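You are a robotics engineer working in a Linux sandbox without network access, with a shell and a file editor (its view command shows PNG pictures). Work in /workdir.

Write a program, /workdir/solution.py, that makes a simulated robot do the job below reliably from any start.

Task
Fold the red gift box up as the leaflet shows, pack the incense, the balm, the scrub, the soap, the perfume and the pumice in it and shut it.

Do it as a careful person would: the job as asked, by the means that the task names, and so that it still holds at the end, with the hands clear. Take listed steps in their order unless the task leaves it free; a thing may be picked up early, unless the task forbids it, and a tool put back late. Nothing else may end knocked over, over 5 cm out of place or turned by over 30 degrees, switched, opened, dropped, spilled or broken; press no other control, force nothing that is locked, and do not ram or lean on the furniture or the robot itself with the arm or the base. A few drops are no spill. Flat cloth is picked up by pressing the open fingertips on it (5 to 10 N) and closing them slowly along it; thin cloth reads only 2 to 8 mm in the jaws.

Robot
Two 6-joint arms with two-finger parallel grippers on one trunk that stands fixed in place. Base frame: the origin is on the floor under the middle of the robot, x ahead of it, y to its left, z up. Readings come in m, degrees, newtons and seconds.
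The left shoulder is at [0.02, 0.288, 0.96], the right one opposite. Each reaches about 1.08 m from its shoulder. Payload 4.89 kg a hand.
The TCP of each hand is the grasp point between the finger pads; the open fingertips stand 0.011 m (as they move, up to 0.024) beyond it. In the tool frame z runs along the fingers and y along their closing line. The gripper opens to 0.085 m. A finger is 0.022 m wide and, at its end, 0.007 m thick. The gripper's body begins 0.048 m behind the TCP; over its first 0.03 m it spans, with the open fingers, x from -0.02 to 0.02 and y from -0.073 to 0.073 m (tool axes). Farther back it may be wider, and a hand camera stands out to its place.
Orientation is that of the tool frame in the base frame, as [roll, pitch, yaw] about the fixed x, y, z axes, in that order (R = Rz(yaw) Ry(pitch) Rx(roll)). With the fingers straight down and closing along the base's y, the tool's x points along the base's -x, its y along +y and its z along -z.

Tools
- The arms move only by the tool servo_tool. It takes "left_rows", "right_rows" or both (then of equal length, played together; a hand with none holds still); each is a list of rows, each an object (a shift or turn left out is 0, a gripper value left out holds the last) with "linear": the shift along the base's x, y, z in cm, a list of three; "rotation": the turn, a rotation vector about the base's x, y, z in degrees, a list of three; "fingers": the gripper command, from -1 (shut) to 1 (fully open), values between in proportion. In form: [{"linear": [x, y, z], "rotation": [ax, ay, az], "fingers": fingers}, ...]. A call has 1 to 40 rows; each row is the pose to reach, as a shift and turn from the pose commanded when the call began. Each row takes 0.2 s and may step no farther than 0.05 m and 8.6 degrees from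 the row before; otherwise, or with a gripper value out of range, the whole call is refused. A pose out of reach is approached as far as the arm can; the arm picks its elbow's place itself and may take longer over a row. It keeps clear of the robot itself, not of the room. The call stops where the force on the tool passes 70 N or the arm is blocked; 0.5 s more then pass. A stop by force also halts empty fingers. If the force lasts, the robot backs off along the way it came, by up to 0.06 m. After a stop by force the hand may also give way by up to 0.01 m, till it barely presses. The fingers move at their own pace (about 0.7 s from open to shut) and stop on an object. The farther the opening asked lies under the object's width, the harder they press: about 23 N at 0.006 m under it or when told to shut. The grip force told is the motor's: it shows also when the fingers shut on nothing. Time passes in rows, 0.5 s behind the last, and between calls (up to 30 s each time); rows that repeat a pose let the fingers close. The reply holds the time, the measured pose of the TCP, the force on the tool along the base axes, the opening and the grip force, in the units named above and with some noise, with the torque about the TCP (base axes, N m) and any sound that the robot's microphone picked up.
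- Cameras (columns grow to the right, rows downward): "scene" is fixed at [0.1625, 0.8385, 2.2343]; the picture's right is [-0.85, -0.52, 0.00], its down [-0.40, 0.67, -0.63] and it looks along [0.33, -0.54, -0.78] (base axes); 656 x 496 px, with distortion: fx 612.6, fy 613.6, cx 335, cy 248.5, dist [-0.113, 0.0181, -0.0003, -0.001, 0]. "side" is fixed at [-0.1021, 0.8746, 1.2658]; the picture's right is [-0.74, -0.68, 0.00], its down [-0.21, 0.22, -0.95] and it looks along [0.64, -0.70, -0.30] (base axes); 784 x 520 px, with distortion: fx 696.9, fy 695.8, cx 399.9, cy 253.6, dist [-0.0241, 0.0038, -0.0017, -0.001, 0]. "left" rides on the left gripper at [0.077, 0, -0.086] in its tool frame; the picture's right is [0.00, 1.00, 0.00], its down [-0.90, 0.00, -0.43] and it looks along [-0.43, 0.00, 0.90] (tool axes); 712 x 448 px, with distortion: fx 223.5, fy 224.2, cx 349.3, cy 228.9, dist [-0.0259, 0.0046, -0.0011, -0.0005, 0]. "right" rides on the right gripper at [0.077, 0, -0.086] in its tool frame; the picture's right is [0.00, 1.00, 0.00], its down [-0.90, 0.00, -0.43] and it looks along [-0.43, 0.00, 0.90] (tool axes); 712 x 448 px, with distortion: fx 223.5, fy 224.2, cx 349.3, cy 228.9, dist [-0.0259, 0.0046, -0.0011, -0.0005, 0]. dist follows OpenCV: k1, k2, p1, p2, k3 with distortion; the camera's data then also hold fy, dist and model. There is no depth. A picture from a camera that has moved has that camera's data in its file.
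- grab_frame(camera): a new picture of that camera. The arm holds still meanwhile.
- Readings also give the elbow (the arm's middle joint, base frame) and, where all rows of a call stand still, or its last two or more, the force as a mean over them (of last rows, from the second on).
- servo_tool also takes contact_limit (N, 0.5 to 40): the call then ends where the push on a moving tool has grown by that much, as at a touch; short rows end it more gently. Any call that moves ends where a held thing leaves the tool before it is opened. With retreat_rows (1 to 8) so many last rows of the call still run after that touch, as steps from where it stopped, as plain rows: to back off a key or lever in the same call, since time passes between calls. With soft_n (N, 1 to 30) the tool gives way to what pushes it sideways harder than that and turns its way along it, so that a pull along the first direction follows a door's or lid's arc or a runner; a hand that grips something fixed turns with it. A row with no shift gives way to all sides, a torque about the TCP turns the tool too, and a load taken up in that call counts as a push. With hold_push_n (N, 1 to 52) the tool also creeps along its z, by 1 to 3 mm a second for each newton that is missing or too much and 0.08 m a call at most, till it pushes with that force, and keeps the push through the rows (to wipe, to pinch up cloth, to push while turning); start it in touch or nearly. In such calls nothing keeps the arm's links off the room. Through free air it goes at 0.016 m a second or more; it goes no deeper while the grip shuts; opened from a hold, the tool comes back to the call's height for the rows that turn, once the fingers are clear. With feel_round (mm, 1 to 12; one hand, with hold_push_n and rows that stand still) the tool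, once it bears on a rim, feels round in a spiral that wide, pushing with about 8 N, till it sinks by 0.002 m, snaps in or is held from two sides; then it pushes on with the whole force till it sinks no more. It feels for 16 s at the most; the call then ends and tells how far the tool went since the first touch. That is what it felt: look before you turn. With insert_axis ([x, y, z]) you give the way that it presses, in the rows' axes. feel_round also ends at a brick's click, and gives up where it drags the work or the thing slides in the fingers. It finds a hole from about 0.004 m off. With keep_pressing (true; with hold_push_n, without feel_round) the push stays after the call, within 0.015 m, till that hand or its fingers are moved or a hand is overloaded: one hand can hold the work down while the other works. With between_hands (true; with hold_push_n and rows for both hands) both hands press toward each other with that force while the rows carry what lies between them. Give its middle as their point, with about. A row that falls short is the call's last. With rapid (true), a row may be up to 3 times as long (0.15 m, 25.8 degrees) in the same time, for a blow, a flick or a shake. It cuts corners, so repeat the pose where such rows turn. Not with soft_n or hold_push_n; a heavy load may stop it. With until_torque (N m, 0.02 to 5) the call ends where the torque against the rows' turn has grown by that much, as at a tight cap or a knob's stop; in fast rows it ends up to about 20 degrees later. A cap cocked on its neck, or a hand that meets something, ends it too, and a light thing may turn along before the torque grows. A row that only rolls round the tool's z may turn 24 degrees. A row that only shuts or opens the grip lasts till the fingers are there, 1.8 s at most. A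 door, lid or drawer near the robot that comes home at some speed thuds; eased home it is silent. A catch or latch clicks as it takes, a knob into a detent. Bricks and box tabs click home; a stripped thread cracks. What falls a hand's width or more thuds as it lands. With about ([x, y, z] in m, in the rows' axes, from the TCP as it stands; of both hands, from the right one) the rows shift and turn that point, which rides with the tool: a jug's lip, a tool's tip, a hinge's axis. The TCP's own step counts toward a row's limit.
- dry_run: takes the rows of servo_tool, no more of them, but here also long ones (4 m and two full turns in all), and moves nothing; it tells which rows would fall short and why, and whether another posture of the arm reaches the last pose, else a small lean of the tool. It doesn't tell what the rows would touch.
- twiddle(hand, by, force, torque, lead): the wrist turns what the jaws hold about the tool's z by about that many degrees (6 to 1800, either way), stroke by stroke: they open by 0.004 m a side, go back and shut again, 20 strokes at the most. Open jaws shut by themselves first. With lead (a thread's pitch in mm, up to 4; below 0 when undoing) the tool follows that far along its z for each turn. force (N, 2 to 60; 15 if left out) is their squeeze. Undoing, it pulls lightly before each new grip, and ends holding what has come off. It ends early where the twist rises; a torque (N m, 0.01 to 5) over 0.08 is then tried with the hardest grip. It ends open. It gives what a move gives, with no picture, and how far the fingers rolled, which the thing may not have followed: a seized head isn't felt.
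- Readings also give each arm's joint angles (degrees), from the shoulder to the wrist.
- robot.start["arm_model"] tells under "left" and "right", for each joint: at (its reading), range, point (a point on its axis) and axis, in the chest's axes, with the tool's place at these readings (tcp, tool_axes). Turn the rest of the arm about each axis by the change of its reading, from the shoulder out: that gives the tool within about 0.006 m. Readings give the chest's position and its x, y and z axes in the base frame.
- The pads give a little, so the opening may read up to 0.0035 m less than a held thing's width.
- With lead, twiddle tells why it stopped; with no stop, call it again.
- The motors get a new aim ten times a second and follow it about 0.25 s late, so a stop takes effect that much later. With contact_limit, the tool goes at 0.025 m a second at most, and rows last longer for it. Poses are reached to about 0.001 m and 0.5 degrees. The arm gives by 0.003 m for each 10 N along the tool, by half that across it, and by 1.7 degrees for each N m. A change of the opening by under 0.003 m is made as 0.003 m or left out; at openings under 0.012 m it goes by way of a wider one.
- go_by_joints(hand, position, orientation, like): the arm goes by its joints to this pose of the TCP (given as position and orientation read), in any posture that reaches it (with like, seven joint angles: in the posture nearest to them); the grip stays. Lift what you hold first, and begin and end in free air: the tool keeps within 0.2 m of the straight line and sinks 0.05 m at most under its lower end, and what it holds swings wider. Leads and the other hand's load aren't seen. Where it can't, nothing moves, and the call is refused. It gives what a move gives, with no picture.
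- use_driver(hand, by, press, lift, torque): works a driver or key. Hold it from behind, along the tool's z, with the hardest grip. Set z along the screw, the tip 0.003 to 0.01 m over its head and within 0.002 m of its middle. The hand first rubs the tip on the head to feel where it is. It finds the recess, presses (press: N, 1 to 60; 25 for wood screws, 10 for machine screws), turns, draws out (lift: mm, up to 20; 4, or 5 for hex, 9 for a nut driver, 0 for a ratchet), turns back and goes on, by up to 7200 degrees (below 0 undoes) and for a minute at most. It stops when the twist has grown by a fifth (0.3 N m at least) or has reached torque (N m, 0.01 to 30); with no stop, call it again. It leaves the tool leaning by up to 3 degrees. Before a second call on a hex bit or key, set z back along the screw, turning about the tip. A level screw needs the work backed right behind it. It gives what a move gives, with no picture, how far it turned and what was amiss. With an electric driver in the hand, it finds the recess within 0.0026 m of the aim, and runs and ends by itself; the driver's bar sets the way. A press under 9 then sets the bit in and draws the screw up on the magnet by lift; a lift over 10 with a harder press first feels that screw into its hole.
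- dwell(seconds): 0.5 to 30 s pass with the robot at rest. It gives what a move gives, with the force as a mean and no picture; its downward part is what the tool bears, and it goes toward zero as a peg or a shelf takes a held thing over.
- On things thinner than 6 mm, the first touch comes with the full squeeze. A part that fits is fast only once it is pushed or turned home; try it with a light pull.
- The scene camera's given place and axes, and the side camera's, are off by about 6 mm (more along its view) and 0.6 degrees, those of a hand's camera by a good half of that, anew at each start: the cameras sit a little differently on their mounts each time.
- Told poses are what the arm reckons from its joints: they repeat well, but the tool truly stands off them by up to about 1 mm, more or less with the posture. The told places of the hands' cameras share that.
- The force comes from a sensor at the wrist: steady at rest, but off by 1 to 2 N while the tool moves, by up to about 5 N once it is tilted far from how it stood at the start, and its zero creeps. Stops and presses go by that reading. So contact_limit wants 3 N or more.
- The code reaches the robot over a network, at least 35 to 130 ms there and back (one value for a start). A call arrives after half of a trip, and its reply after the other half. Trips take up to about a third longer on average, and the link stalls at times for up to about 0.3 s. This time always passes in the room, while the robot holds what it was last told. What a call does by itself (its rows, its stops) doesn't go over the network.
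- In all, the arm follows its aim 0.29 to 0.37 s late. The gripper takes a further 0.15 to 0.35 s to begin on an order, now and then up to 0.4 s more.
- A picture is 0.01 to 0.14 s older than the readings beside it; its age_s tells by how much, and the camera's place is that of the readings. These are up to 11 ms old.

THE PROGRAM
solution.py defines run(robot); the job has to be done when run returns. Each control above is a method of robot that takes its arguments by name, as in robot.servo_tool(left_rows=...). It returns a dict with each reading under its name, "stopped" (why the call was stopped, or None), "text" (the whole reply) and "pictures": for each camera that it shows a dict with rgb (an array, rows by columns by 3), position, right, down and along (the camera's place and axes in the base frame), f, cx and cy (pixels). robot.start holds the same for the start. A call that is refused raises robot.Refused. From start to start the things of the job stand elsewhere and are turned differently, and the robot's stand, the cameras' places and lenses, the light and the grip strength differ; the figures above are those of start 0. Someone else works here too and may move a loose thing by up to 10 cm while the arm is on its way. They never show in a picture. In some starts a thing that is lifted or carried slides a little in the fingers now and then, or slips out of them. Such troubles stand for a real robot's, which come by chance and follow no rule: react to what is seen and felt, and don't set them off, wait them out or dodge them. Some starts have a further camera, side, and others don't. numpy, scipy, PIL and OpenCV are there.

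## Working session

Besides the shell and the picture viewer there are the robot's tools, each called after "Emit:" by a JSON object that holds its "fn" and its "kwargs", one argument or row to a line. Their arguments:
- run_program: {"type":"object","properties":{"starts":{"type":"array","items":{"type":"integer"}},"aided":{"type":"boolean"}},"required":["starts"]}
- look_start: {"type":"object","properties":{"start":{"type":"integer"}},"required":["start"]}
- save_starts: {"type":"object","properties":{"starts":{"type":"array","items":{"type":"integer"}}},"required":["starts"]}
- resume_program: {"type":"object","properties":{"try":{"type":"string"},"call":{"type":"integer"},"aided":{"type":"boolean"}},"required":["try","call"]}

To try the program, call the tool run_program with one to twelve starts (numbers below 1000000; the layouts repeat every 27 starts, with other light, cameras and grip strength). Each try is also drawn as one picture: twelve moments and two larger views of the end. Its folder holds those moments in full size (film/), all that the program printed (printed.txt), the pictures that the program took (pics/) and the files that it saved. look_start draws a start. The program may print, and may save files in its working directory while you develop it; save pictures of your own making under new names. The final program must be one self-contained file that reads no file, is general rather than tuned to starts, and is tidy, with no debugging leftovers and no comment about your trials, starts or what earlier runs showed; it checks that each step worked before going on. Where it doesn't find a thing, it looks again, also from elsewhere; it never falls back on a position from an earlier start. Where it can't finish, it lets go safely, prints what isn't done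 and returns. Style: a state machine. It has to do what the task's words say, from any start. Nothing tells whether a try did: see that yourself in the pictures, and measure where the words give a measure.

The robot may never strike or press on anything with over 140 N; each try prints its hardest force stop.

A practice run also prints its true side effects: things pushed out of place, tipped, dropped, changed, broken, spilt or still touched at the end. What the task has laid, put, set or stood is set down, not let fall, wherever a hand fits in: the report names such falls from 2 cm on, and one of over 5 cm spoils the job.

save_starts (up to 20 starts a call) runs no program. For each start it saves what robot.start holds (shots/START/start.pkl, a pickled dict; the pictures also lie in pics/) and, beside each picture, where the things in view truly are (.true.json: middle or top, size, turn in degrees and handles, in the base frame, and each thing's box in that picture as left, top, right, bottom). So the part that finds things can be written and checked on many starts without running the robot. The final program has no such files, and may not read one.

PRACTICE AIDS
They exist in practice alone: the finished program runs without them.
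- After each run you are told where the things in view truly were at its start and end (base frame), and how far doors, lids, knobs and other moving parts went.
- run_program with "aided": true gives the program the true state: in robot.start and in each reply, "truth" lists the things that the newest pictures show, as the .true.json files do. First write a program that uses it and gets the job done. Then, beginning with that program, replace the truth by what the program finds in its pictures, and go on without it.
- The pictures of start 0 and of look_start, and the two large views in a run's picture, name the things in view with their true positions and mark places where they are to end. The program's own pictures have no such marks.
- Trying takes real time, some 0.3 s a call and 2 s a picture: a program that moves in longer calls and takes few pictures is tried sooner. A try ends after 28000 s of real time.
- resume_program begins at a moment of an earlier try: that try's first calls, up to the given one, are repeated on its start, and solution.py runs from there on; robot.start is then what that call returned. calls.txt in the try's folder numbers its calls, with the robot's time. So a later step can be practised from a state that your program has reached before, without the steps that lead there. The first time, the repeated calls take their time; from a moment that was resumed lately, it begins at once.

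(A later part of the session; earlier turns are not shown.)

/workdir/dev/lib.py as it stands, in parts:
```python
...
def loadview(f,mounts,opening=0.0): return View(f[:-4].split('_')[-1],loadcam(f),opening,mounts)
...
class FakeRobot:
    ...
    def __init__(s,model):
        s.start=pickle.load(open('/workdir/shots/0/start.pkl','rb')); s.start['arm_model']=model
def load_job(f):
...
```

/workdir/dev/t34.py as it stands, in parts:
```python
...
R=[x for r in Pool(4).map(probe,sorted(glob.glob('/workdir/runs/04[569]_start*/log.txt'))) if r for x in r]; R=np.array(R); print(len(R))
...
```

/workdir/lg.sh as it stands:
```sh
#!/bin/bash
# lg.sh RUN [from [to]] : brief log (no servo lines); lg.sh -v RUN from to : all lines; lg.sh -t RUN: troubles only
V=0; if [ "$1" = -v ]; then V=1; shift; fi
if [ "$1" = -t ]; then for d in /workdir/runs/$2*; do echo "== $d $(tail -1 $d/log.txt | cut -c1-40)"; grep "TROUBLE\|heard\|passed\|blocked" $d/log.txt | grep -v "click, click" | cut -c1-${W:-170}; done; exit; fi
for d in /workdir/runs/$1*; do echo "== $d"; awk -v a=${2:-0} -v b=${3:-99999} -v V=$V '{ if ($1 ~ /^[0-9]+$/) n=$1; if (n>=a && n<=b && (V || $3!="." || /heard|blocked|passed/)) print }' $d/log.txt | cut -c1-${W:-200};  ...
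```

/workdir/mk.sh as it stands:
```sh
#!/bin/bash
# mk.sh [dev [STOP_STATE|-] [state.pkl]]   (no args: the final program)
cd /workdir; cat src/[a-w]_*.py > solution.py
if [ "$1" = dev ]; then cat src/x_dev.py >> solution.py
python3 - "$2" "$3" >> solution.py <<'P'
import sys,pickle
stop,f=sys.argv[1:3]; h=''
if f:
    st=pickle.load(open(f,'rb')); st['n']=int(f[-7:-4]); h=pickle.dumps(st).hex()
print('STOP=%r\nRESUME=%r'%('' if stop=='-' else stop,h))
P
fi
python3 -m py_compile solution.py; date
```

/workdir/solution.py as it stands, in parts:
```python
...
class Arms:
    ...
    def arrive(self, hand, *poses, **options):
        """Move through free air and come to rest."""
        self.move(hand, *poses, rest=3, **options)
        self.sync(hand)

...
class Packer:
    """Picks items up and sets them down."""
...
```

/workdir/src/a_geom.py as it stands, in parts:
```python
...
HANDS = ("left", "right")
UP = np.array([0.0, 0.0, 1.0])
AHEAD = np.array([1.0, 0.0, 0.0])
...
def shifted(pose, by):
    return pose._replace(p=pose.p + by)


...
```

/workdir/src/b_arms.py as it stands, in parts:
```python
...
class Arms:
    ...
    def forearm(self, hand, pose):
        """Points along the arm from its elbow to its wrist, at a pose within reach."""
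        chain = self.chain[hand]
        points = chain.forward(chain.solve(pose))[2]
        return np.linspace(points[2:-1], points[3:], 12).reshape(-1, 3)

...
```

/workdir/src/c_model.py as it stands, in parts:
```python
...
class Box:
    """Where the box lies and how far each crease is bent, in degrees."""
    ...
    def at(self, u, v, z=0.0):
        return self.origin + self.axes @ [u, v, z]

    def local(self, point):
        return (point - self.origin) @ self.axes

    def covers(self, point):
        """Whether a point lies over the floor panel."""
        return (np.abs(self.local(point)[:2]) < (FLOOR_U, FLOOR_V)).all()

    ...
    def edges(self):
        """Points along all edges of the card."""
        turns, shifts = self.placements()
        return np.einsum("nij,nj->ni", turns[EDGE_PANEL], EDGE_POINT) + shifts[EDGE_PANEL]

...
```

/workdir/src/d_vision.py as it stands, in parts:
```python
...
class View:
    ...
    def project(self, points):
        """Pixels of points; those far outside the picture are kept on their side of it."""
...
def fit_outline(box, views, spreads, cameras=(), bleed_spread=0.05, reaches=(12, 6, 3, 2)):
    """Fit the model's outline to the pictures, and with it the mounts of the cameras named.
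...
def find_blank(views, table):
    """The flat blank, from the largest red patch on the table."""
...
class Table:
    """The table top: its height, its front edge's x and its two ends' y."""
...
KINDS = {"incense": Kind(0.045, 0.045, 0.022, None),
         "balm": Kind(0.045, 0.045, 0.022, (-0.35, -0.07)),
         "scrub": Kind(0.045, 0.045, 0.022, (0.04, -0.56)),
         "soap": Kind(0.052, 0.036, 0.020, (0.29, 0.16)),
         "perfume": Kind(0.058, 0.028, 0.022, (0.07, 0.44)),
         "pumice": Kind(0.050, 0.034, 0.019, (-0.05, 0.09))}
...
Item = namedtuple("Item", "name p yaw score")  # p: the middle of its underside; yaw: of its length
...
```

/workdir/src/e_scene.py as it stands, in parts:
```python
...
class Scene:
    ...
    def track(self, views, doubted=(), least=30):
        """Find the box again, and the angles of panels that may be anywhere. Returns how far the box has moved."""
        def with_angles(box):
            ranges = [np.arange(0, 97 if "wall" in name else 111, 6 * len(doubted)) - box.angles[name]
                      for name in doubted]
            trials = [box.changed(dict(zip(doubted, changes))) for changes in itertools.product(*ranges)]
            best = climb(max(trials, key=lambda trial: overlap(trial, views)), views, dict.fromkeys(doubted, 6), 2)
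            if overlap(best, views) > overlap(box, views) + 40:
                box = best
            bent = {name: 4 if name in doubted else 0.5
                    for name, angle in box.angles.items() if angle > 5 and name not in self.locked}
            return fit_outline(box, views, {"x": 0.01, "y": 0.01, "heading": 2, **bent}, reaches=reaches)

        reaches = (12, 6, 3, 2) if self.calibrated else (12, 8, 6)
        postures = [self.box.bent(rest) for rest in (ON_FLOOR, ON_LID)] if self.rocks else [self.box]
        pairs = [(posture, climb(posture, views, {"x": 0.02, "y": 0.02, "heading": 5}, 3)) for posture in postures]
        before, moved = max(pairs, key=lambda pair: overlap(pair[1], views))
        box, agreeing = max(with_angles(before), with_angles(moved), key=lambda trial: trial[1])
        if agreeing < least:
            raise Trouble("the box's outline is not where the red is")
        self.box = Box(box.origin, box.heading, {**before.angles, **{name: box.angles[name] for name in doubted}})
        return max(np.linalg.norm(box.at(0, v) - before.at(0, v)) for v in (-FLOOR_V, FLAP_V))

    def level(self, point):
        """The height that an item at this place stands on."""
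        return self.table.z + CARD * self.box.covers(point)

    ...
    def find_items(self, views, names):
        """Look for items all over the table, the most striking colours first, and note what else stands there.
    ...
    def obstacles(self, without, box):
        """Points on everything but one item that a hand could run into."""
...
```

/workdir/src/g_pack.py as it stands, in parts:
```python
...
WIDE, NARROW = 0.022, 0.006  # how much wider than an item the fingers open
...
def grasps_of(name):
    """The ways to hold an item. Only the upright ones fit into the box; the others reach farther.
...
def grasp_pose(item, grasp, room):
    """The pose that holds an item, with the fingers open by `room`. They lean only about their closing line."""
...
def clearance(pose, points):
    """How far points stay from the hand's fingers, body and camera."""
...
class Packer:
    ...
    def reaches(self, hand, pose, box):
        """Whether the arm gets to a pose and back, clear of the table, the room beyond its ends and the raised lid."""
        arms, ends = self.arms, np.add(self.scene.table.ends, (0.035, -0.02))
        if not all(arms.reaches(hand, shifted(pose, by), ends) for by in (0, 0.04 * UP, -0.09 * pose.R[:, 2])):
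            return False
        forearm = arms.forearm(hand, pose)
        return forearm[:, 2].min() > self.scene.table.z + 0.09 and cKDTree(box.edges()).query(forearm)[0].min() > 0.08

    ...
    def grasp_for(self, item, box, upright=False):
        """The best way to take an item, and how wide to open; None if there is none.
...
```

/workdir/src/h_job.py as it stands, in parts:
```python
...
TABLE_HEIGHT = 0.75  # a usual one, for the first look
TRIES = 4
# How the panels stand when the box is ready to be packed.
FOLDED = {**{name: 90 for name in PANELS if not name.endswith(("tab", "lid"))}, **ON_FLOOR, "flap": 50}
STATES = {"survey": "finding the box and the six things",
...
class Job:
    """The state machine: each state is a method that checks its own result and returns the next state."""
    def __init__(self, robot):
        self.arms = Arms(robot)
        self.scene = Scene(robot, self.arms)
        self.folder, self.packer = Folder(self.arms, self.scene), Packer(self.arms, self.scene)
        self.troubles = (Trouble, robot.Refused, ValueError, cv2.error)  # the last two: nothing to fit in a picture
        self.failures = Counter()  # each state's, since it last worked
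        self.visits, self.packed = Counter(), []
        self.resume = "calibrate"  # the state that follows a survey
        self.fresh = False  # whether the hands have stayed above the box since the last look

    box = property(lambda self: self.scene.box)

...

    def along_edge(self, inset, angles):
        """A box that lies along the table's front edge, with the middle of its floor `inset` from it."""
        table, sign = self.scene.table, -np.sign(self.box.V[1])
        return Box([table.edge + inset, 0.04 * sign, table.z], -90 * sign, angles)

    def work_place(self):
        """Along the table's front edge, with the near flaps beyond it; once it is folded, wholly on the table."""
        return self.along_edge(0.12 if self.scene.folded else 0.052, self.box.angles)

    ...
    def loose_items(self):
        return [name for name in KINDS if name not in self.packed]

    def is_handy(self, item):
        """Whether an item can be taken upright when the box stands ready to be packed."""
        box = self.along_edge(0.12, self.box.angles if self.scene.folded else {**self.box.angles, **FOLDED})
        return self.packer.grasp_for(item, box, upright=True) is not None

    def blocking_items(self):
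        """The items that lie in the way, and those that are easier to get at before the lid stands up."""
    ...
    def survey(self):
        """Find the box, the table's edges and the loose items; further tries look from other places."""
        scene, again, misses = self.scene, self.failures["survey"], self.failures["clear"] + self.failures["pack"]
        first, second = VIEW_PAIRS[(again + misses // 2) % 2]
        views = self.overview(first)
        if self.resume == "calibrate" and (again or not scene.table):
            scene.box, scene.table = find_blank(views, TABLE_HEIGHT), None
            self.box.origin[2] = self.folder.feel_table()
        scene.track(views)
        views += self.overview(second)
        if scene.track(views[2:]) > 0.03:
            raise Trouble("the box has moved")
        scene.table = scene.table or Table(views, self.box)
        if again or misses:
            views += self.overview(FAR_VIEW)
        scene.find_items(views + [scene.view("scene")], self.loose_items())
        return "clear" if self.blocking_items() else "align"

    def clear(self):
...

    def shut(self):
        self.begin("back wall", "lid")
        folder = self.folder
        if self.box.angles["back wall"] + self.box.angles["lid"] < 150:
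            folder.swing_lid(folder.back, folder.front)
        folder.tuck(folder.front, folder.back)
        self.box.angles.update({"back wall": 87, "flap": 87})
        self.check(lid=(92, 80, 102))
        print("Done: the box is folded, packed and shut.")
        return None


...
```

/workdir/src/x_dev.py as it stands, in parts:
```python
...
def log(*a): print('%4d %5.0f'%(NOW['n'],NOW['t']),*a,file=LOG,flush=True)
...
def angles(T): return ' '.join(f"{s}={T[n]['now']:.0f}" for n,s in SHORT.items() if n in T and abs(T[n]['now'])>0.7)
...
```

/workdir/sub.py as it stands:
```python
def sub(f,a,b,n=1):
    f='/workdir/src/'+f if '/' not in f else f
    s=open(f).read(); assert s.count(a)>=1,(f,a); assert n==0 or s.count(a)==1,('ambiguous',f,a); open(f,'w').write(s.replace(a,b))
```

View /workdir/runs/062_start249/film.png

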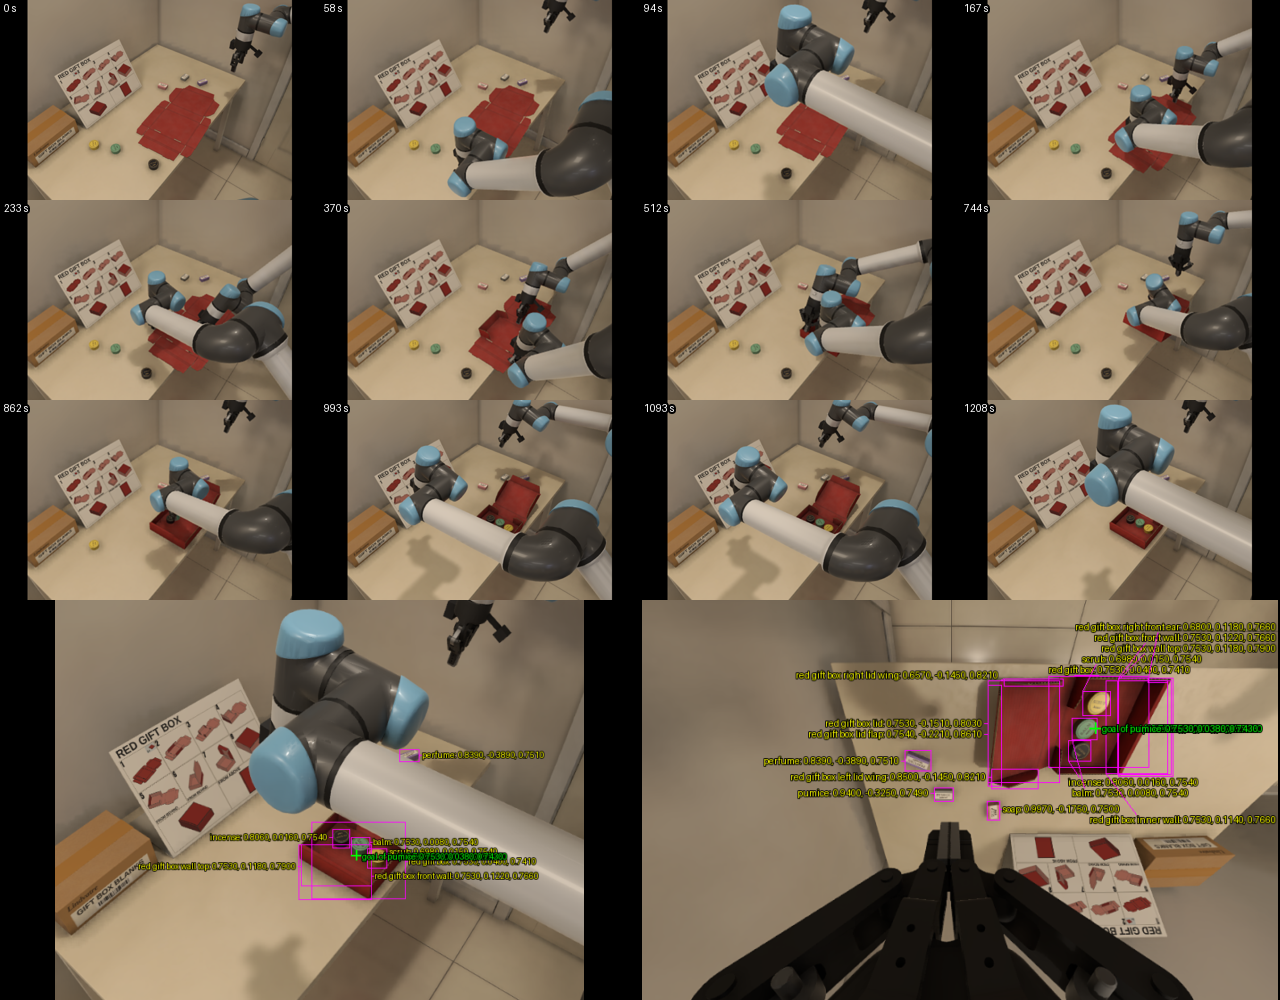

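```bash
cd /workdir && cat src/b_arms.py | sed -n 1,187p | grep -n "def reaches" -A42; grep -n "def forearm" -A14 src/b_arms.py; ls runs/*start6 runs/*start222 -d 2>/dev/null
```

```text
63:    def reaches(self, hand, pose, ends=(-np.inf, np.inf)):
64-        """Whether the arm gets to a pose with its elbow bent and its forearm between two y."""
65-        joints = self.chain[hand].solve(pose)
66-        return joints is not None and joints[2] > 14 and ends[0] < self.chain[hand].forward(joints)[2][3, 1] < ends[1]
67-
68-    def forearm(self, hand, pose):
69-        """Points along the arm from its elbow to its wrist, at a pose within reach."""
70-        chain = self.chain[hand]
71-        points = chain.forward(chain.solve(pose))[2]
72-        return np.linspace(points[2:-1], points[3:], 12).reshape(-1, 3)
73-
74-    def drawn_in(self, hand, pose):
75-        """A pose on the way, moved toward the shoulder as far as the arm needs."""
76-        inward = unit((self.chain[hand].points[0] - pose.p) * (1, 1, 0))
77-        nearer = (shifted(pose, by * inward) for by in np.arange(0, 0.2, 0.02))
78-        return next((trial for trial in nearer if self.reaches(hand, trial)), pose)
79-
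80-    def halfway(self, hand, goal):
81-        """An orientation on the way to a pose that keeps the wrist within its range."""
82-        chain = self.chain[hand]
83-        joints = chain.solve(goal)
84-        if joints is None:
85-            raise Trouble("the %s hand can't reach %s" % (hand, goal.p.round(3)))
86-        return chain.forward((joints + np.array(self.last[hand + "_joint angles"])[chain.used]) / 2)[1]
87-
88-    def rows_through(self, hand, poses, step=0.04, swing=8.0):
89-        """A path through poses, cut into rows that shift and turn by no more than `step` and `swing`."""
90-        rows, a = [], self.aim[hand]
91-        for b in poses:
92-            spin = Rotation.from_matrix(b.R @ a.R.T).as_rotvec()
93-            n = max(np.linalg.norm(b.p - a.p) / step, np.degrees(np.linalg.norm(spin)) / swing, 1)
94-            for t in steps(0, 1, 1 / n):
95-                rows.append(Pose(a.p + t * (b.p - a.p), Rotation.from_rotvec(t * spin).as_matrix() @ a.R, b.w))
96-            a = b
97-        return rows
98-
99-    def _call(self, chunk, options):
100-        rows = {}
101-        for hand, poses in chunk.items():
102-            origin = self.aim[hand]
103-            rows[hand + "_rows"] = [{
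104-                "linear": (100 * (pose.p - origin.p)).tolist(),
105-                "rotation": Rotation.from_matrix(pose.R @ origin.R.T).as_rotvec(degrees=True).tolist(),
68:    def forearm(self, hand, pose):
69-        """Points along the arm from its elbow to its wrist, at a pose within reach."""
70-        chain = self.chain[hand]
71-        points = chain.forward(chain.solve(pose))[2]
72-        return np.linspace(points[2:-1], points[3:], 12).reshape(-1, 3)
73-
74-    def drawn_in(self, hand, pose):
75-        """A pose on the way, moved toward the shoulder as far as the arm needs."""
76-        inward = unit((self.chain[hand].points[0] - pose.p) * (1, 1, 0))
77-        nearer = (shifted(pose, by * inward) for by in np.arange(0, 0.2, 0.02))
78-        return next((trial for trial in nearer if self.reaches(hand, trial)), pose)
79-
80-    def halfway(self, hand, goal):
81-        """An orientation on the way to a pose that keeps the wrist within its range."""
82-        chain = self.chain[hand]
runs/045_start6
runs/055_start222
```

```bash
cd /workdir/dev && ls ../runs/062_start249/pics | grep png | tail -22 | tr '\n' ' '; cat > t44.py <<'E'
from lib import *
import os
d='/workdir/runs/062_start249/pics/'
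allf=sorted(f for f in glob.glob(d+'*.png') if not os.path.basename(f).startswith('000'))
job=Job(FakeRobot(pickle.load(open('/workdir/shots/6/start.pkl','rb'))['arm_model'])); sc=job.scene; pk=job.packer
V=[loadview(f,sc.mounts) for f in allf[:5]]
box=find_blank(V[:2],0.75); box.origin[2]=0.74; sc.box=fit_outline(box,V[:4],{"x":.01,"y":.01,"heading":2},reaches=(12,8,6))[0]
sc.table=Table(V[:4],sc.box); sc.find_items(V,list(KINDS)); print(vars(sc.table))
def report(box):
    it=sc.items['soap']; print(it,'grasp',pk.grasp_for(it,box))
    pts=sc.obstacles('soap',box); pts=pts[np.linalg.norm(pts[:,:2]-it.p[:2],axis=1)<.2]
    cl=sc.clutter[np.linalg.norm(sc.clutter-it.p[:2],axis=1)<.2]; print(' clutter nearest',np.linalg.norm(cl-it.p[:2],axis=1).min() if len(cl) else None)
    for g in grasps_of('soap'):
        pose=grasp_pose(it,g,WIDE/2); gap=clearance(pose,pts)
        for h in HANDS:
            if all(job.arms.reaches(h,shifted(pose,by)) for by in (0,.04*UP,-.09*pose.R[:,2])) and g.spin%90==0:
                fa=job.arms.forearm(h,pose); print('  ',h,g.spin,g.lean,'gap %.3f'%gap,'forearm z %.3f box %.3f'%(fa[:,2].min()-.74,cKDTree(box.edges()).query(fa)[0].min()))
print('handy at first',job.is_handy(sc.items['soap']),job.blocking_items())
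report(job.along_edge(.12,{**sc.box.angles,**FOLDED}))
k=[i for i,f in enumerate(allf) if 'scene' in f][-1]
V=[loadview(f,sc.mounts) for f in allf[k-6:k+1]]
sc.box=job.along_edge(.12,{**sc.box.angles,**FOLDED}); sc.folded=True; sc.track(V[:4]); sc.find_items(V,['soap','perfume','pumice']); report(sc.box)
import pickle; pickle.dump((sc.clutter,),open('/tmp/cl.pkl','wb'))
v=V[4]; im=np.uint8(v.rgb.clip(0,255))[:,:,::-1].copy()
v=V[5]; im=np.uint8(v.rgb.clip(0,255))[:,:,::-1].copy()
for p in v.project(np.c_[sc.clutter,np.full(len(sc.clutter),.74)]): cv2.circle(im,tuple(np.int32(p)),0,(255,0,0),-1)
cv2.imwrite('/tmp/v3.png',im)
E
OMP_NUM_THREADS=1 python t44.py
```

```text
522_right.png 523_scene.png 525_left.png 526_right.png 528_left.png 529_right.png 531_left.png 532_right.png 534_left.png 535_right.png 536_scene.png 538_left.png 539_right.png 541_left.png 542_right.png 544_left.png 545_right.png 547_left.png 548_right.png 549_scene.png 551_left.png 552_right.png {'z': np.float64(0.74), 'edge': np.float64(0.6269034519263875), 'ends': [np.float64(-0.5526833609453974), np.float64(0.6480511884552946)]}
handy at first True ['incense', 'perfume']
Item(name='soap', p=array([ 0.9899, -0.181 ,  0.74  ]), yaw=np.float64(9.0), score=np.float64(0.6161253424990293)) grasp (Grasp(hand='right', spin=180, lean=-10, width=0.036, short=0.0, upright=True), 0.022)
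 clutter nearest 0.13665610121761648
   right 180 -30 gap -0.023 forearm z 0.155 box 0.032
   right 180 -20 gap -0.004 forearm z 0.165 box 0.066
   right 180 -10 gap 0.018 forearm z 0.171 box 0.102
Item(name='soap', p=array([ 0.9926, -0.181 ,  0.74  ]), yaw=np.float64(9.0), score=np.float64(0.6943654226384828)) grasp None
 clutter nearest 0.14143330583706015
   right 180 -30 gap -0.023 forearm z 0.155 box 0.034
   right 180 -20 gap -0.004 forearm z 0.165 box 0.068
```

```bash
cd /workdir/dev && cat > t45.py <<'E'
from lib import *
import os
from multiprocessing import Pool
def setup(d):
    n=int(d.split('start')[1])
    f='/workdir/dev/cache/job%d.pkl'%n
    job=Job(FakeRobot(pickle.load(open('/workdir/shots/%d/start.pkl'%(n%27),'rb'))['arm_model'])); sc=job.scene
    if not os.path.exists(f):
        allf=sorted(f for f in glob.glob(d+'/pics/*.png') if not os.path.basename(f).startswith('000'))[:5]
        if 'scene' not in allf[4]: allf[4]=d+'/pics/000_scene.png'
        V=[loadview(g,sc.mounts) for g in allf]
        box=find_blank(V[:2],0.75); box.origin[2]=0.74; sc.box=fit_outline(box,V[:4],{"x":.01,"y":.01,"heading":2},reaches=(12,8,6))[0]
        sc.table=Table(V[:4],sc.box); sc.find_items(V,list(KINDS))
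        pickle.dump((vars(sc.table),(sc.box.origin,sc.box.heading),sc.clutter,{k:tuple(v) for k,v in sc.items.items()}),open(f,'wb'))
    t,b,sc.clutter,it=pickle.load(open(f,'rb')); sc.table=Table.__new__(Table); vars(sc.table).update(t); sc.box=Box(*b); sc.items={k:Item(*v) for k,v in it.items()}
    return n,job
D=sorted(glob.glob('/workdir/runs/056_start23[1-5]')+glob.glob('/workdir/runs/060_start*')+glob.glob('/workdir/runs/062_start*'))
def probe(d):
    n,job=setup(d); sc=job.scene; out=[]
    block=job.blocking_items()
    for name,it in sc.items.items():
        if name in block: continue
        m=next((by for by in (0,.005,.01,.015,.02,.03,.04,.06) if not job.is_handy(shifted(it,by*AHEAD))),None)
        if m is not None:
            box=job.along_edge(0.12,{**sc.box.angles,**FOLDED})
            g=next((by for by in (0,.005,.01,.015,.02,.03,.04,.06,.08,.1) if not job.packer.grasp_for(shifted(it,by*AHEAD),box)),None)
            out.append('%s%s up:%s any:%s'%(name,it.p[:2].round(2).tolist(),m,g))
    return n,len(block),out
if __name__=='__main__':
    os.makedirs('/workdir/dev/cache',exist_ok=True)
    for n,b,o in Pool(4).map(probe,D): print(n,'clears',b,*o)
E
export OMP_NUM_THREADS=1 OPENBLAS_NUM_THREADS=1; time python t45.py; grep -n "def tow" -A24 ../src/f_fold.py
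```

```text
231 clears 0 perfume[0.95, -0.44] up:0.06 any:None
232 clears 3
233 clears 1
234 clears 2 soap[0.73, -0.61] up:0.01 any:None
235 clears 0 incense[0.99, 0.25] up:0.06 any:None
236 clears 2
237 clears 2
238 clears 1
239 clears 1 balm[1.06, 0.42] up:0.005 any:0.1
240 clears 3
241 clears 2
242 clears 1 balm[1.01, 0.28] up:0.06 any:None perfume[0.94, -0.28] up:0.06 any:None
243 clears 3
244 clears 0 scrub[1.02, 0.27] up:0.04 any:None perfume[0.99, -0.3] up:0.06 any:0.1
245 clears 2
246 clears 0 incense[1.01, 0.34] up:0.06 any:None pumice[0.83, -0.41] up:0.06 any:None
247 clears 1
248 clears 2 soap[0.64, -0.47] up:0.06 any:None
249 clears 2 soap[0.99, -0.18] up:0.005 any:0.005 pumice[0.93, -0.33] up:0.04 any:None
250 clears 3
251 clears 2
252 clears 0
253 clears 1 pumice[1.01, -0.38] up:0.01 any:None
254 clears 2 pumice[0.93, -0.42] up:0.005 any:None
255 clears 1
256 clears 1
257 clears 2
170:    def tow(self, goal):
171-        """Slide the locked tray to a place by its double front wall."""
172-        box, arms, hand = self.box, self.arms, self.front
173-        tilt, hinge = turn(np.cross(UP, box.V), box.angles["floor"]), box.at(0, FLOOR_V, CARD / 2)
174-        wall, rise = hinge + tilt @ (box.at(0, WALL_TOP / 2 - FLOOR_V, 0.036) - hinge), tilt @ UP
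175-        pose = tips_at(wall, tool_axes(-rise, box.U), 0.035)
176-        self.over(hand, shifted(pose, 0.025 * rise))
177-        if arms.touch(hand, -0.025 * rise):
178-            raise Trouble("a finger came down on the front wall")
179-        arms.grip(hand, 0.0)
180-        arms.move(hand, arms.aim[hand], rest=1)
181-        if not 0.006 < arms.measured(hand).w < 0.013:
182-            raise Trouble("the front wall is not between the fingers")
183-        self.slide([hand], goal.origin - box.origin, goal.heading - box.heading)
184-        arms.grip(hand, pose.w)
185-        arms.arrive(hand, shifted(arms.aim[hand], 0.05 * rise))
186-        self.scene.box = goal
187-
188-    def slide(self, hands, shift, spin):
189-        """Move hands as one, by a shift and a turn about the box's middle."""
190-        def carried(pose, t):
191-            R = turn(UP, t * spin)
192-            return Pose(middle + t * shift + R @ (pose.p - middle), R @ pose.R, pose.w)
193-
194-        middle, way = self.box.origin, np.linalg.norm(shift) + 0.25 * abs(np.radians(spin))
real	4m3.550s
user	7m41.198s
sys	0m19.089s
```

```bash
cd /workdir && grep -n "def at\|def local\|def covers" -A5 src/c_model.py; grep -n "scene.box = \|self.box = " src/[b-h]*.py; python - <<'E'
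from sub import sub
sub('src/e_scene.py',"""        self.box = Box(box.origin, box.heading, {**before.angles, **{name: box.angles[name] for name in doubted}})
""","""        self.note_box(Box(box.origin, box.heading, {**before.angles, **{name: box.angles[name] for name in doubted}}))
""")
sub('src/e_scene.py',"""    def level(self, point):""","""    def note_box(self, box):
        \"\"\"Note how the box lies now. What lies in it has gone along.\"\"\"
        before, self.box = self.box, box
        for name, item in self.items.items():
            if self.folded and before.covers(item.p):
                yaw = item.yaw + box.heading - before.heading
                self.items[name] = item._replace(p=box.at(*before.local(item.p)), yaw=yaw)

    def level(self, point):""")
sub('src/f_fold.py',"""        arms.arrive(hand, shifted(arms.aim[hand], 0.05 * rise))
        self.scene.box = goal
""","""        arms.arrive(hand, shifted(arms.aim[hand], 0.05 * rise))
        self.scene.note_box(goal)
""")
sub('src/h_job.py',"""TRIES = 4
""","""TRIES = 4
ASIDE = 0.15  # how far the box is drawn along the table's edge when its lid bars the way to an item
""")
sub('src/h_job.py',"""        self.fresh = False  # whether the hands have stayed above the box since the last look
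""","""        self.fresh = False  # whether the hands have stayed above the box since the last look
        self.aside = 0.0
""")
sub('src/h_job.py',"""    def along_edge(self, inset, angles):""","""    def along_edge(self, inset, angles, aside=0.0):""")
sub('src/h_job.py',"""[table.edge + inset, 0.04 * sign, table.z]""","""[table.edge + inset, (0.04 + aside) * sign, table.z]""")
sub('src/h_job.py',"""0.052, self.box.angles)""","""0.052, self.box.angles, self.aside)""")
sub('src/h_job.py','''        """Whether an item can be taken upright when the box stands ready to be packed."""
        box = self.along_edge(0.12, self.box.angles if self.scene.folded else {**self.box.angles, **FOLDED})
        return self.packer.grasp_for(item, box, upright=True) is not None
''','''        """Whether an item can be taken upright, and has reach to spare, when the box stands ready to be packed."""
        box = self.along_edge(0.12, self.box.angles if self.scene.folded else {**self.box.angles, **FOLDED})
        return self.packer.grasp_for(item, box, upright=True) and self.packer.grasp_for(shifted(item, 0.03 * AHEAD), box)

    def is_behind_lid(self, item):
        """Whether an item on the table can be reached only with the folded box drawn aside."""
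        usual, aside = (self.along_edge(0.12, self.box.angles, by) for by in (0.0, ASIDE))
        barred = self.scene.folded and not self.box.covers(item.p) and not self.packer.grasp_for(item, usual)
        return barred and self.packer.grasp_for(item, aside)
''')
sub('src/h_job.py',"""        return "clear" if self.blocking_items() else "align"
""","""        self.aside = ASIDE * any(self.is_behind_lid(scene.items[name]) for name in self.loose_items()[:1])
        return "clear" if self.blocking_items() else "align"
""")
sub('src/h_job.py',"""    def shut(self):
""","""    def shut(self):
        self.aside = 0.0
""")
E
./mk.sh dev - && cat >> solution.py <<'E'
_handy=Job.is_handy; _blocking=Job.blocking_items; _reach=Packer.reaches
def _b(self):
    r=_blocking(self); log('blocking',r,'aside',self.aside)
    return [n for n in r if n!='soap' or self.scene.folded]
Job.blocking_items=_b
def _r(self,hand,pose,box):
    return _reach(self,hand,pose,box) and cKDTree(box.edges()).query(self.arms.forearm(hand,pose))[0].min()>(0.11 if pose.p[0]>0.95 else 0)
Packer.reaches=_r
E
python -m py_compile solution.py; cat src/[a-w]_*.py | awk 'length>120'
```

```text
81:    def at(self, u, v, z=0.0):
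82-        return self.origin + self.axes @ [u, v, z]
83-
84:    def local(self, point):
85-        return (point - self.origin) @ self.axes
86-
87:    def covers(self, point):
88-        """Whether a point lies over the floor panel."""
89-        return (np.abs(self.local(point)[:2]) < (FLOOR_U, FLOOR_V)).all()
90-
91-    def changed(self, changes):
92-        """A copy with amounts added to "x", "y", "z", "heading" or a panel's angle."""
src/e_scene.py:24:        self.table = self.box = self.clutter = None
src/e_scene.py:56:        self.box = Box(box.origin, box.heading, {**before.angles, **{name: box.angles[name] for name in doubted}})
src/f_fold.py:168:        self.scene.box = goal
src/f_fold.py:186:        self.scene.box = goal
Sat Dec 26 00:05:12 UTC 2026
        return self.packer.grasp_for(item, box, upright=True) and self.packer.grasp_for(shifted(item, 0.03 * AHEAD), box)
```

Emit:
{"fn": "run_program", "kwargs": {
  "starts": [249],
  "aided": true
}}

```text
start 249: the program ran to its end; ended at 2037 s after 948 calls; force stops 0; side effects: none; picture: runs/063_start249/film.png
truly, at the start (base frame, m): red gift box middle [0.77, 0.029, 0.741], turned -174.0 degrees; incense middle [0.711, 0.275, 0.751], turned -124.0 degrees; red gift box inside top [0.77, 0.027, 0.743], turned -174.0 degrees; balm middle [0.9, 0.316, 0.751], turned -28.0 degrees; scrub middle [0.995, 0.362, 0.751], turned -37.0 degrees; soap middle [0.997, -0.175, 0.75], turned -170.0 degrees; perfume middle [0.829, -0.348, 0.751], turned -114.0 degrees; pumice middle [0.94, -0.325, 0.749], turned 89.0 degrees; red gift box right lid wing middle [0.676, -0.192, 0.741], turned to 0.0 degrees (shut 90.0, open 0.0); red gift box lid flap middle [0.8, -0.273, 0.741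], turned to 0.0 degrees (shut 90.0, open 0.0); red gift box lid middle [0.79, -0.177, 0.741], turned to 0.0 degrees (shut 90.0, open 0.0); red gift box right back ear middle [0.655, -0.089, 0.741], turned to 0.0 degrees (shut 90.0, open 0.0); red gift box back wall middle [0.78, -0.077, 0.741], turned to -0.0 degrees (shut 90.0, open 0.0); red gift box right side middle [0.644, 0.016, 0.741], turned to 0.0 degrees (shut 90.0, open 0.0); red gift box left lid wing middle [0.906, -0.169, 0.741], turned to 0.0 degrees (shut 90.0, open 0.0); red gift box left back ear middle [0.906, -0.064, 0.741], turned to 0.0 degrees (shut 90.0, open 0.0)
truly, at the end (base frame, m): red gift box middle [0.751, 0.039, 0.741], turned -180.0 degrees; incense middle [0.804, 0.015, 0.754], turned 56.0 degrees; red gift box inside top [0.751, 0.037, 0.743], turned -180.0 degrees; balm middle [0.75, 0.008, 0.754], turned 153.0 degrees; scrub middle [0.695, 0.013, 0.754], turned 143.0 degrees; soap middle [0.785, 0.074, 0.753], turned -90.0 degrees; perfume middle [0.695, 0.067, 0.754], turned 0.0 degrees; pumice middle [0.932, -0.316, 0.749], turned 94.0 degrees; red gift box lid flap middle [0.751, -0.22, 0.863], turned to 51.3 degrees (shut 90.0, open 0.0); red gift box left lid wing middle [0.847, -0.144, 0.823], turned to 92.1 degrees (shut 90.0, open 0.0); red gift box lid middle [0.751, -0.151, 0.805], turned to -0.9 degrees (shut 90.0, open 0.0); red gift box left back ear middle [0.824, -0.04, 0.765], turned to 88.6 degrees (shut 90.0, open 0.0); red gift box right lid wing middle [0.654, -0.145, 0.823], turned to 91.5 degrees (shut 90.0, open 0.0); red gift box back wall middle [0.751, -0.064, 0.754], turned to 30.7 degrees (shut 90.0, open 0.0); red gift box left side middle [0.852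, 0.039, 0.766], turned to 91.2 degrees (shut 90.0, open 0.0); red gift box right back ear middle [0.677, -0.041, 0.766], turned to 86.7 degrees (shut 90.0, open 0.0)
truly, parts that move: red gift box right lid wing turns from 90 (shut) to 0 (open) degrees: 0 at the start, 0 to 172 on the way, 91.5 at the end; red gift box lid flap turns from 90 (shut) to 0 (open) degrees: 0 at the start, 0 to 102.3 on the way, 51.3 at the end; red gift box lid turns from 90 (shut) to 0 (open) degrees: 0 at the start, -0.9 to 0.1 on the way, -0.9 at the end; red gift box right back ear turns from 90 (shut) to 0 (open) degrees: 0 at the start, -30.9 to 166.7 on the way, 86.7 at the end; red gift box back wall turns from 90 (shut) to 0 (open) degrees: -0 at the start, -0.1 to 88.2 on the way, 30.7 at the end; red gift box right side turns from 90 (shut) to 0 (open) degrees: 0 at the start, 0 to 148.1 on the way, 89.5 at the end; red gift box left lid wing turns from 90 (shut) to 0 (open) degrees: 0 at the start, 0 to 172 on the way, 92.1 at the end; red gift box left back ear turns from 90 (shut) to 0 (open) degrees: 0 at the start, -27.2 to 169.1 on the way, 88.6 at the end
Trouble in packing the six things: the soap can't be reached
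Trouble in packing the six things: the pumice is not in the box
Trouble in packing the six things: the pumice is not in the box
Trouble in packing the six things: the pumice is not in the box
Trouble in packing the six things: the pumice is not in the box
Trouble in packing the six things: the pumice is not in the box
Trouble in packing the six things: the pumice is not in the box
Trouble in packing the six things: the pumice is not in the box
Trouble in packing the six things: the pumice is not in the box
Not done: packing the six things; checking that nothing is left out; shutting the lid. Packed: incense, balm, scrub, soap, perfume.
```

```bash
cd /workdir && W=175 ./lg.sh 063_start249 430 640 | grep -v "^           \|STATE" | head -75; ls runs/063_start249/*.pkl | tr '\n' ' ' | sed 's#runs/063_start249/##g' | cut -c1-700
```

```text
== /workdir/runs/063_start249
 436  1060 set soap {'name': 'soap', 'centre': [0.786, 0.224, 0.753], 'size': [0.052, 0.036, 0.02], 'yaw': -90.0, 'tilt': 0, 'foot_top_z': [0.743, 0.763]}
 437  1060 sight soap [0.786 0.223 0.743] 90 s0.73 err [-0. -1.] 0 uv [-0.034 -0.034  0.003] 0.6s
 440  1066 track 2 [0.7524 0.1893 0.7401] -90.1 err [-0.2 -0.   0.1] -0.36 n266 mv 0.3  
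 442  1070 sight perfume [ 0.838 -0.389  0.74 ] 66 s0.69 err [-1. -0.] 0 uv [-0.087  0.578  0.   ] 0.6s
 442  1070 hover perfume (Grasp(hand='right', spin=180, lean=0, width=0.028, short=0.0, upright=True), 0.022) 1.7s
 442  1070 slot (array([ 0.055, -0.028,  0.003]), -180) 0.3s
 452  1096 set perfume {'name': 'perfume', 'centre': [0.697, 0.217, 0.754], 'size': [0.058, 0.028, 0.022], 'yaw': 0.0, 'tilt': 0, 'foot_top_z': [0.743, 0.765]}
 453  1096 sight perfume [0.696 0.217 0.743] 0 s0.79 err [-1.  0.] 0 uv [ 0.056 -0.028  0.003] 0.6s
 457  1104 track 2 [0.7524 0.1893 0.7401] -90.1 err [-0.2 -0.1  0.1] -0.38 n252 mv 0.1  
 459  1109 sight pumice [ 0.939 -0.325  0.74 ] 90 s0.81 err [-1.  0.] 1 uv [-0.187  0.514  0.   ] 0.6s
 459  1109 hover pumice (Grasp(hand='right', spin=180, lean=0, width=0.034, short=0.0, upright=True), 0.022) 1.9s
 459  1109 slot None 0.1s
 459  1109 spot [ 0.9315 -0.3175  0.7401] 90.0 0.2s
 469  1129 set pumice {'name': 'pumice', 'centre': [0.931, -0.319, 0.749], 'size': [0.05, 0.034, 0.019], 'yaw': 90.0, 'tilt': 0, 'foot_top_z': [0.74, 0.759]}
 471  1131 sight pumice [ 0.931 -0.319  0.74 ] 90 s0.81 err [-0.  0.] 0 uv [-0.179  0.508  0.   ] 0.6s
 471  1131 hover pumice (Grasp(hand='right', spin=180, lean=0, width=0.034, short=0.0, upright=True), 0.022) 1.2s
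 471  1131 slot None 0.1s
 471  1131 spot [ 0.9315 -0.3175  0.7401] 90.0 0.2s
 481  1151 set pumice {'name': 'pumice', 'centre': [0.932, -0.318, 0.749], 'size': [0.05, 0.034, 0.019], 'yaw': 90.0, 'tilt': 0, 'foot_top_z': [0.74, 0.759]}
 483  1153 sight pumice [ 0.931 -0.318  0.74 ] 92 s0.79 err [-1.  0.] 2 uv [-0.179  0.507  0.   ] 0.6s
 483  1153 hover pumice (Grasp(hand='right', spin=180, lean=0, width=0.034, short=0.0, upright=True), 0.022) 1.3s
 483  1153 slot None 0.1s
 483  1153 spot [ 0.9315 -0.3175  0.7401] 91.5 0.3s
 493  1173 set pumice {'name': 'pumice', 'centre': [0.932, -0.318, 0.749], 'size': [0.05, 0.034, 0.019], 'yaw': 92.0, 'tilt': 0, 'foot_top_z': [0.74, 0.759]}
 496  1181 sight pumice [ 0.931 -0.319  0.74 ] 92 s0.80 err [-1. -1.] -0 uv [-0.18   0.508  0.   ] 0.6s
 496  1181 hover pumice (Grasp(hand='right', spin=0, lean=0, width=0.034, short=0.0, upright=True), 0.022) 2.8s
 496  1181 slot None 0.1s
 496  1181 spot [ 0.9315 -0.3175  0.7401] 91.5 0.2s
 506  1201 set pumice {'name': 'pumice', 'centre': [0.932, -0.317, 0.749], 'size': [0.05, 0.034, 0.019], 'yaw': 92.0, 'tilt': 0, 'foot_top_z': [0.74, 0.759]}
 507  1205 TROUBLE pack the pumice is not in the box -> survey
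 510  1210 track 2 [0.7525 0.1889 0.7401] -90.1 err [-0.1 -0.5  0.1] -0.35 n267 mv 0.4  
 513  1213 track 2 [0.7523 0.1898 0.7401] -90.0 err [-0.3  0.5  0.1] -0.38 n197 mv 0.9  
 517  1217 items 3.8s table 0.7401 0.632 [-0.553  0.648] 
 517  1217 blocking [] aside 0.0
 527  1241 track 2 [0.7514 0.0377 0.7401] -90.1 err [ 0.4 -1.6  0.1] -0.12 n291 mv 2.4  
 529  1246 sight pumice [ 0.932 -0.317  0.74 ] 92 s0.80 err [-0. -0.] -0 uv [-0.181  0.354  0.   ] 0.6s
 529  1246 hover pumice (Grasp(hand='right', spin=0, lean=0, width=0.034, short=0.0, upright=True), 0.022) 2.0s
 529  1246 slot None 0.1s
 529  1246 spot [ 0.9315 -0.3175  0.7401] 91.5 0.2s
 539  1266 set pumice {'name': 'pumice', 'centre': [0.931, -0.317, 0.749], 'size': [0.05, 0.034, 0.019], 'yaw': 91.0, 'tilt': 0, 'foot_top_z': [0.74, 0.759]}
 541  1268 sight pumice [ 0.931 -0.317  0.74 ] 92 s0.81 err [ 0. -0.] 0 uv [-0.181  0.355  0.   ] 0.6s
 541  1268 hover pumice (Grasp(hand='right', spin=0, lean=0, width=0.034, short=0.0, upright=True), 0.022) 1.3s
 541  1268 slot None 0.1s
 541  1268 spot [ 0.9315 -0.3175  0.7401] 91.5 0.2s
 551  1288 set pumice {'name': 'pumice', 'centre': [0.932, -0.318, 0.749], 'size': [0.05, 0.034, 0.019], 'yaw': 92.0, 'tilt': 0, 'foot_top_z': [0.74, 0.759]}
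 553  1290 sight pumice [ 0.931 -0.318  0.74 ] 93 s0.82 err [-1.  0.] 1 uv [-0.181  0.355  0.   ] 0.6s
 553  1290 hover pumice (Grasp(hand='right', spin=0, lean=0, width=0.034, short=0.0, upright=True), 0.022) 1.3s
 553  1290 slot None 0.1s
 553  1290 spot [ 0.9315 -0.3175  0.7401] 93.0 0.3s
 563  1310 set pumice {'name': 'pumice', 'centre': [0.932, -0.318, 0.749], 'size': [0.05, 0.034, 0.019], 'yaw': 93.0, 'tilt': 0, 'foot_top_z': [0.74, 0.759]}
 565  1312 sight pumice [ 0.931 -0.317  0.74 ] 93 s0.82 err [-1.  1.] 0 uv [-0.181  0.355  0.   ] 0.6s
 565  1312 hover pumice (Grasp(hand='right', spin=0, lean=0, width=0.034, short=0.0, upright=True), 0.022) 1.3s
 565  1312 slot None 0.1s
 565  1312 spot [ 0.9315 -0.3175  0.7401] 93.0 0.3s
 575  1332 set pumice {'name': 'pumice', 'centre': [0.932, -0.318, 0.749], 'size': [0.05, 0.034, 0.019], 'yaw': 93.0, 'tilt': 0, 'foot_top_z': [0.74, 0.759]}
 576  1336 TROUBLE pack the pumice is not in the box -> survey
 579  1341 track 2 [0.7493 0.0376 0.7401] -89.9 err [-1.7 -1.7  0.1] 0.10 n301 mv 2.3  
 582  1345 track 2 [0.7515 0.0376 0.7401] -89.8 err [ 0.5 -1.6  0.1] 0.16 n196 mv 2.4  
 586  1348 items 3.9s table 0.7401 0.632 [-0.553  0.648] 
 586  1348 blocking [] aside 0.0
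 589  1356 track 2 [0.7509 0.0377 0.7401] -90.0 err [-0.1 -1.6  0.1] -0.01 n291 mv 1.4  
 591  1361 sight pumice [ 0.932 -0.318  0.74 ] 93 s0.83 err [-0.  0.] 0 uv [-0.181  0.355  0.   ] 0.6s
 591  1361 hover pumice (Grasp(hand='right', spin=0, lean=0, width=0.034, short=0.0, upright=True), 0.022) 2.0s
 591  1361 slot None 0.1s
 591  1361 spot [ 0.9315 -0.3175  0.7401] 93.0 0.3s
 601  1381 set pumice {'name': 'pumice', 'centre': [0.932, -0.316, 0.749], 'size': [0.05, 0.034, 0.019], 'yaw': 93.0, 'tilt': 0, 'foot_top_z': [0.74, 0.759]}
 603  1384 sight pumice [ 0.931 -0.316  0.74 ] 93 s0.83 err [-1.  0.] 0 uv [-0.18   0.353  0.   ] 0.6s
 603  1384 hover pumice (Grasp(hand='right', spin=0, lean=0, width=0.034, short=0.0, upright=True), 0.022) 1.4s
 603  1384 slot None 0.1s
 603  1384 spot [ 0.9315 -0.3175  0.7401] 93.0 0.3s
 613  1404 set pumice {'name': 'pumice', 'centre': [0.932, -0.317, 0.749], 'size': [0.05, 0.034, 0.019], 'yaw': 93.0, 'tilt': 0, 'foot_top_z': [0.74, 0.759]}
 615  1406 sight pumice [ 0.932 -0.318  0.74 ] 93 s0.84 err [-0. -1.] 0 uv [-0.181  0.355  0.   ] 0.6s
 615  1406 hover pumice (Grasp(hand='right', spin=0, lean=0, width=0.034, short=0.0, upright=True), 0.022) 1.4s
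 615  1406 slot None 0.1s
state_013.pkl state_039.pkl state_046.pkl state_077.pkl state_096.pkl state_117.pkl state_130.pkl state_148.pkl state_167.pkl state_190.pkl state_231.pkl state_249.pkl state_274.pkl state_289.pkl state_312.pkl state_320.pkl state_327.pkl state_337.pkl state_351.pkl state_369.pkl state_387.pkl state_401.pkl state_411.pkl state_437.pkl state_453.pkl state_517.pkl state_527.pkl state_586.pkl state_648.pkl state_710.pkl state_772.pkl state_834.pkl state_896.pkl 
```

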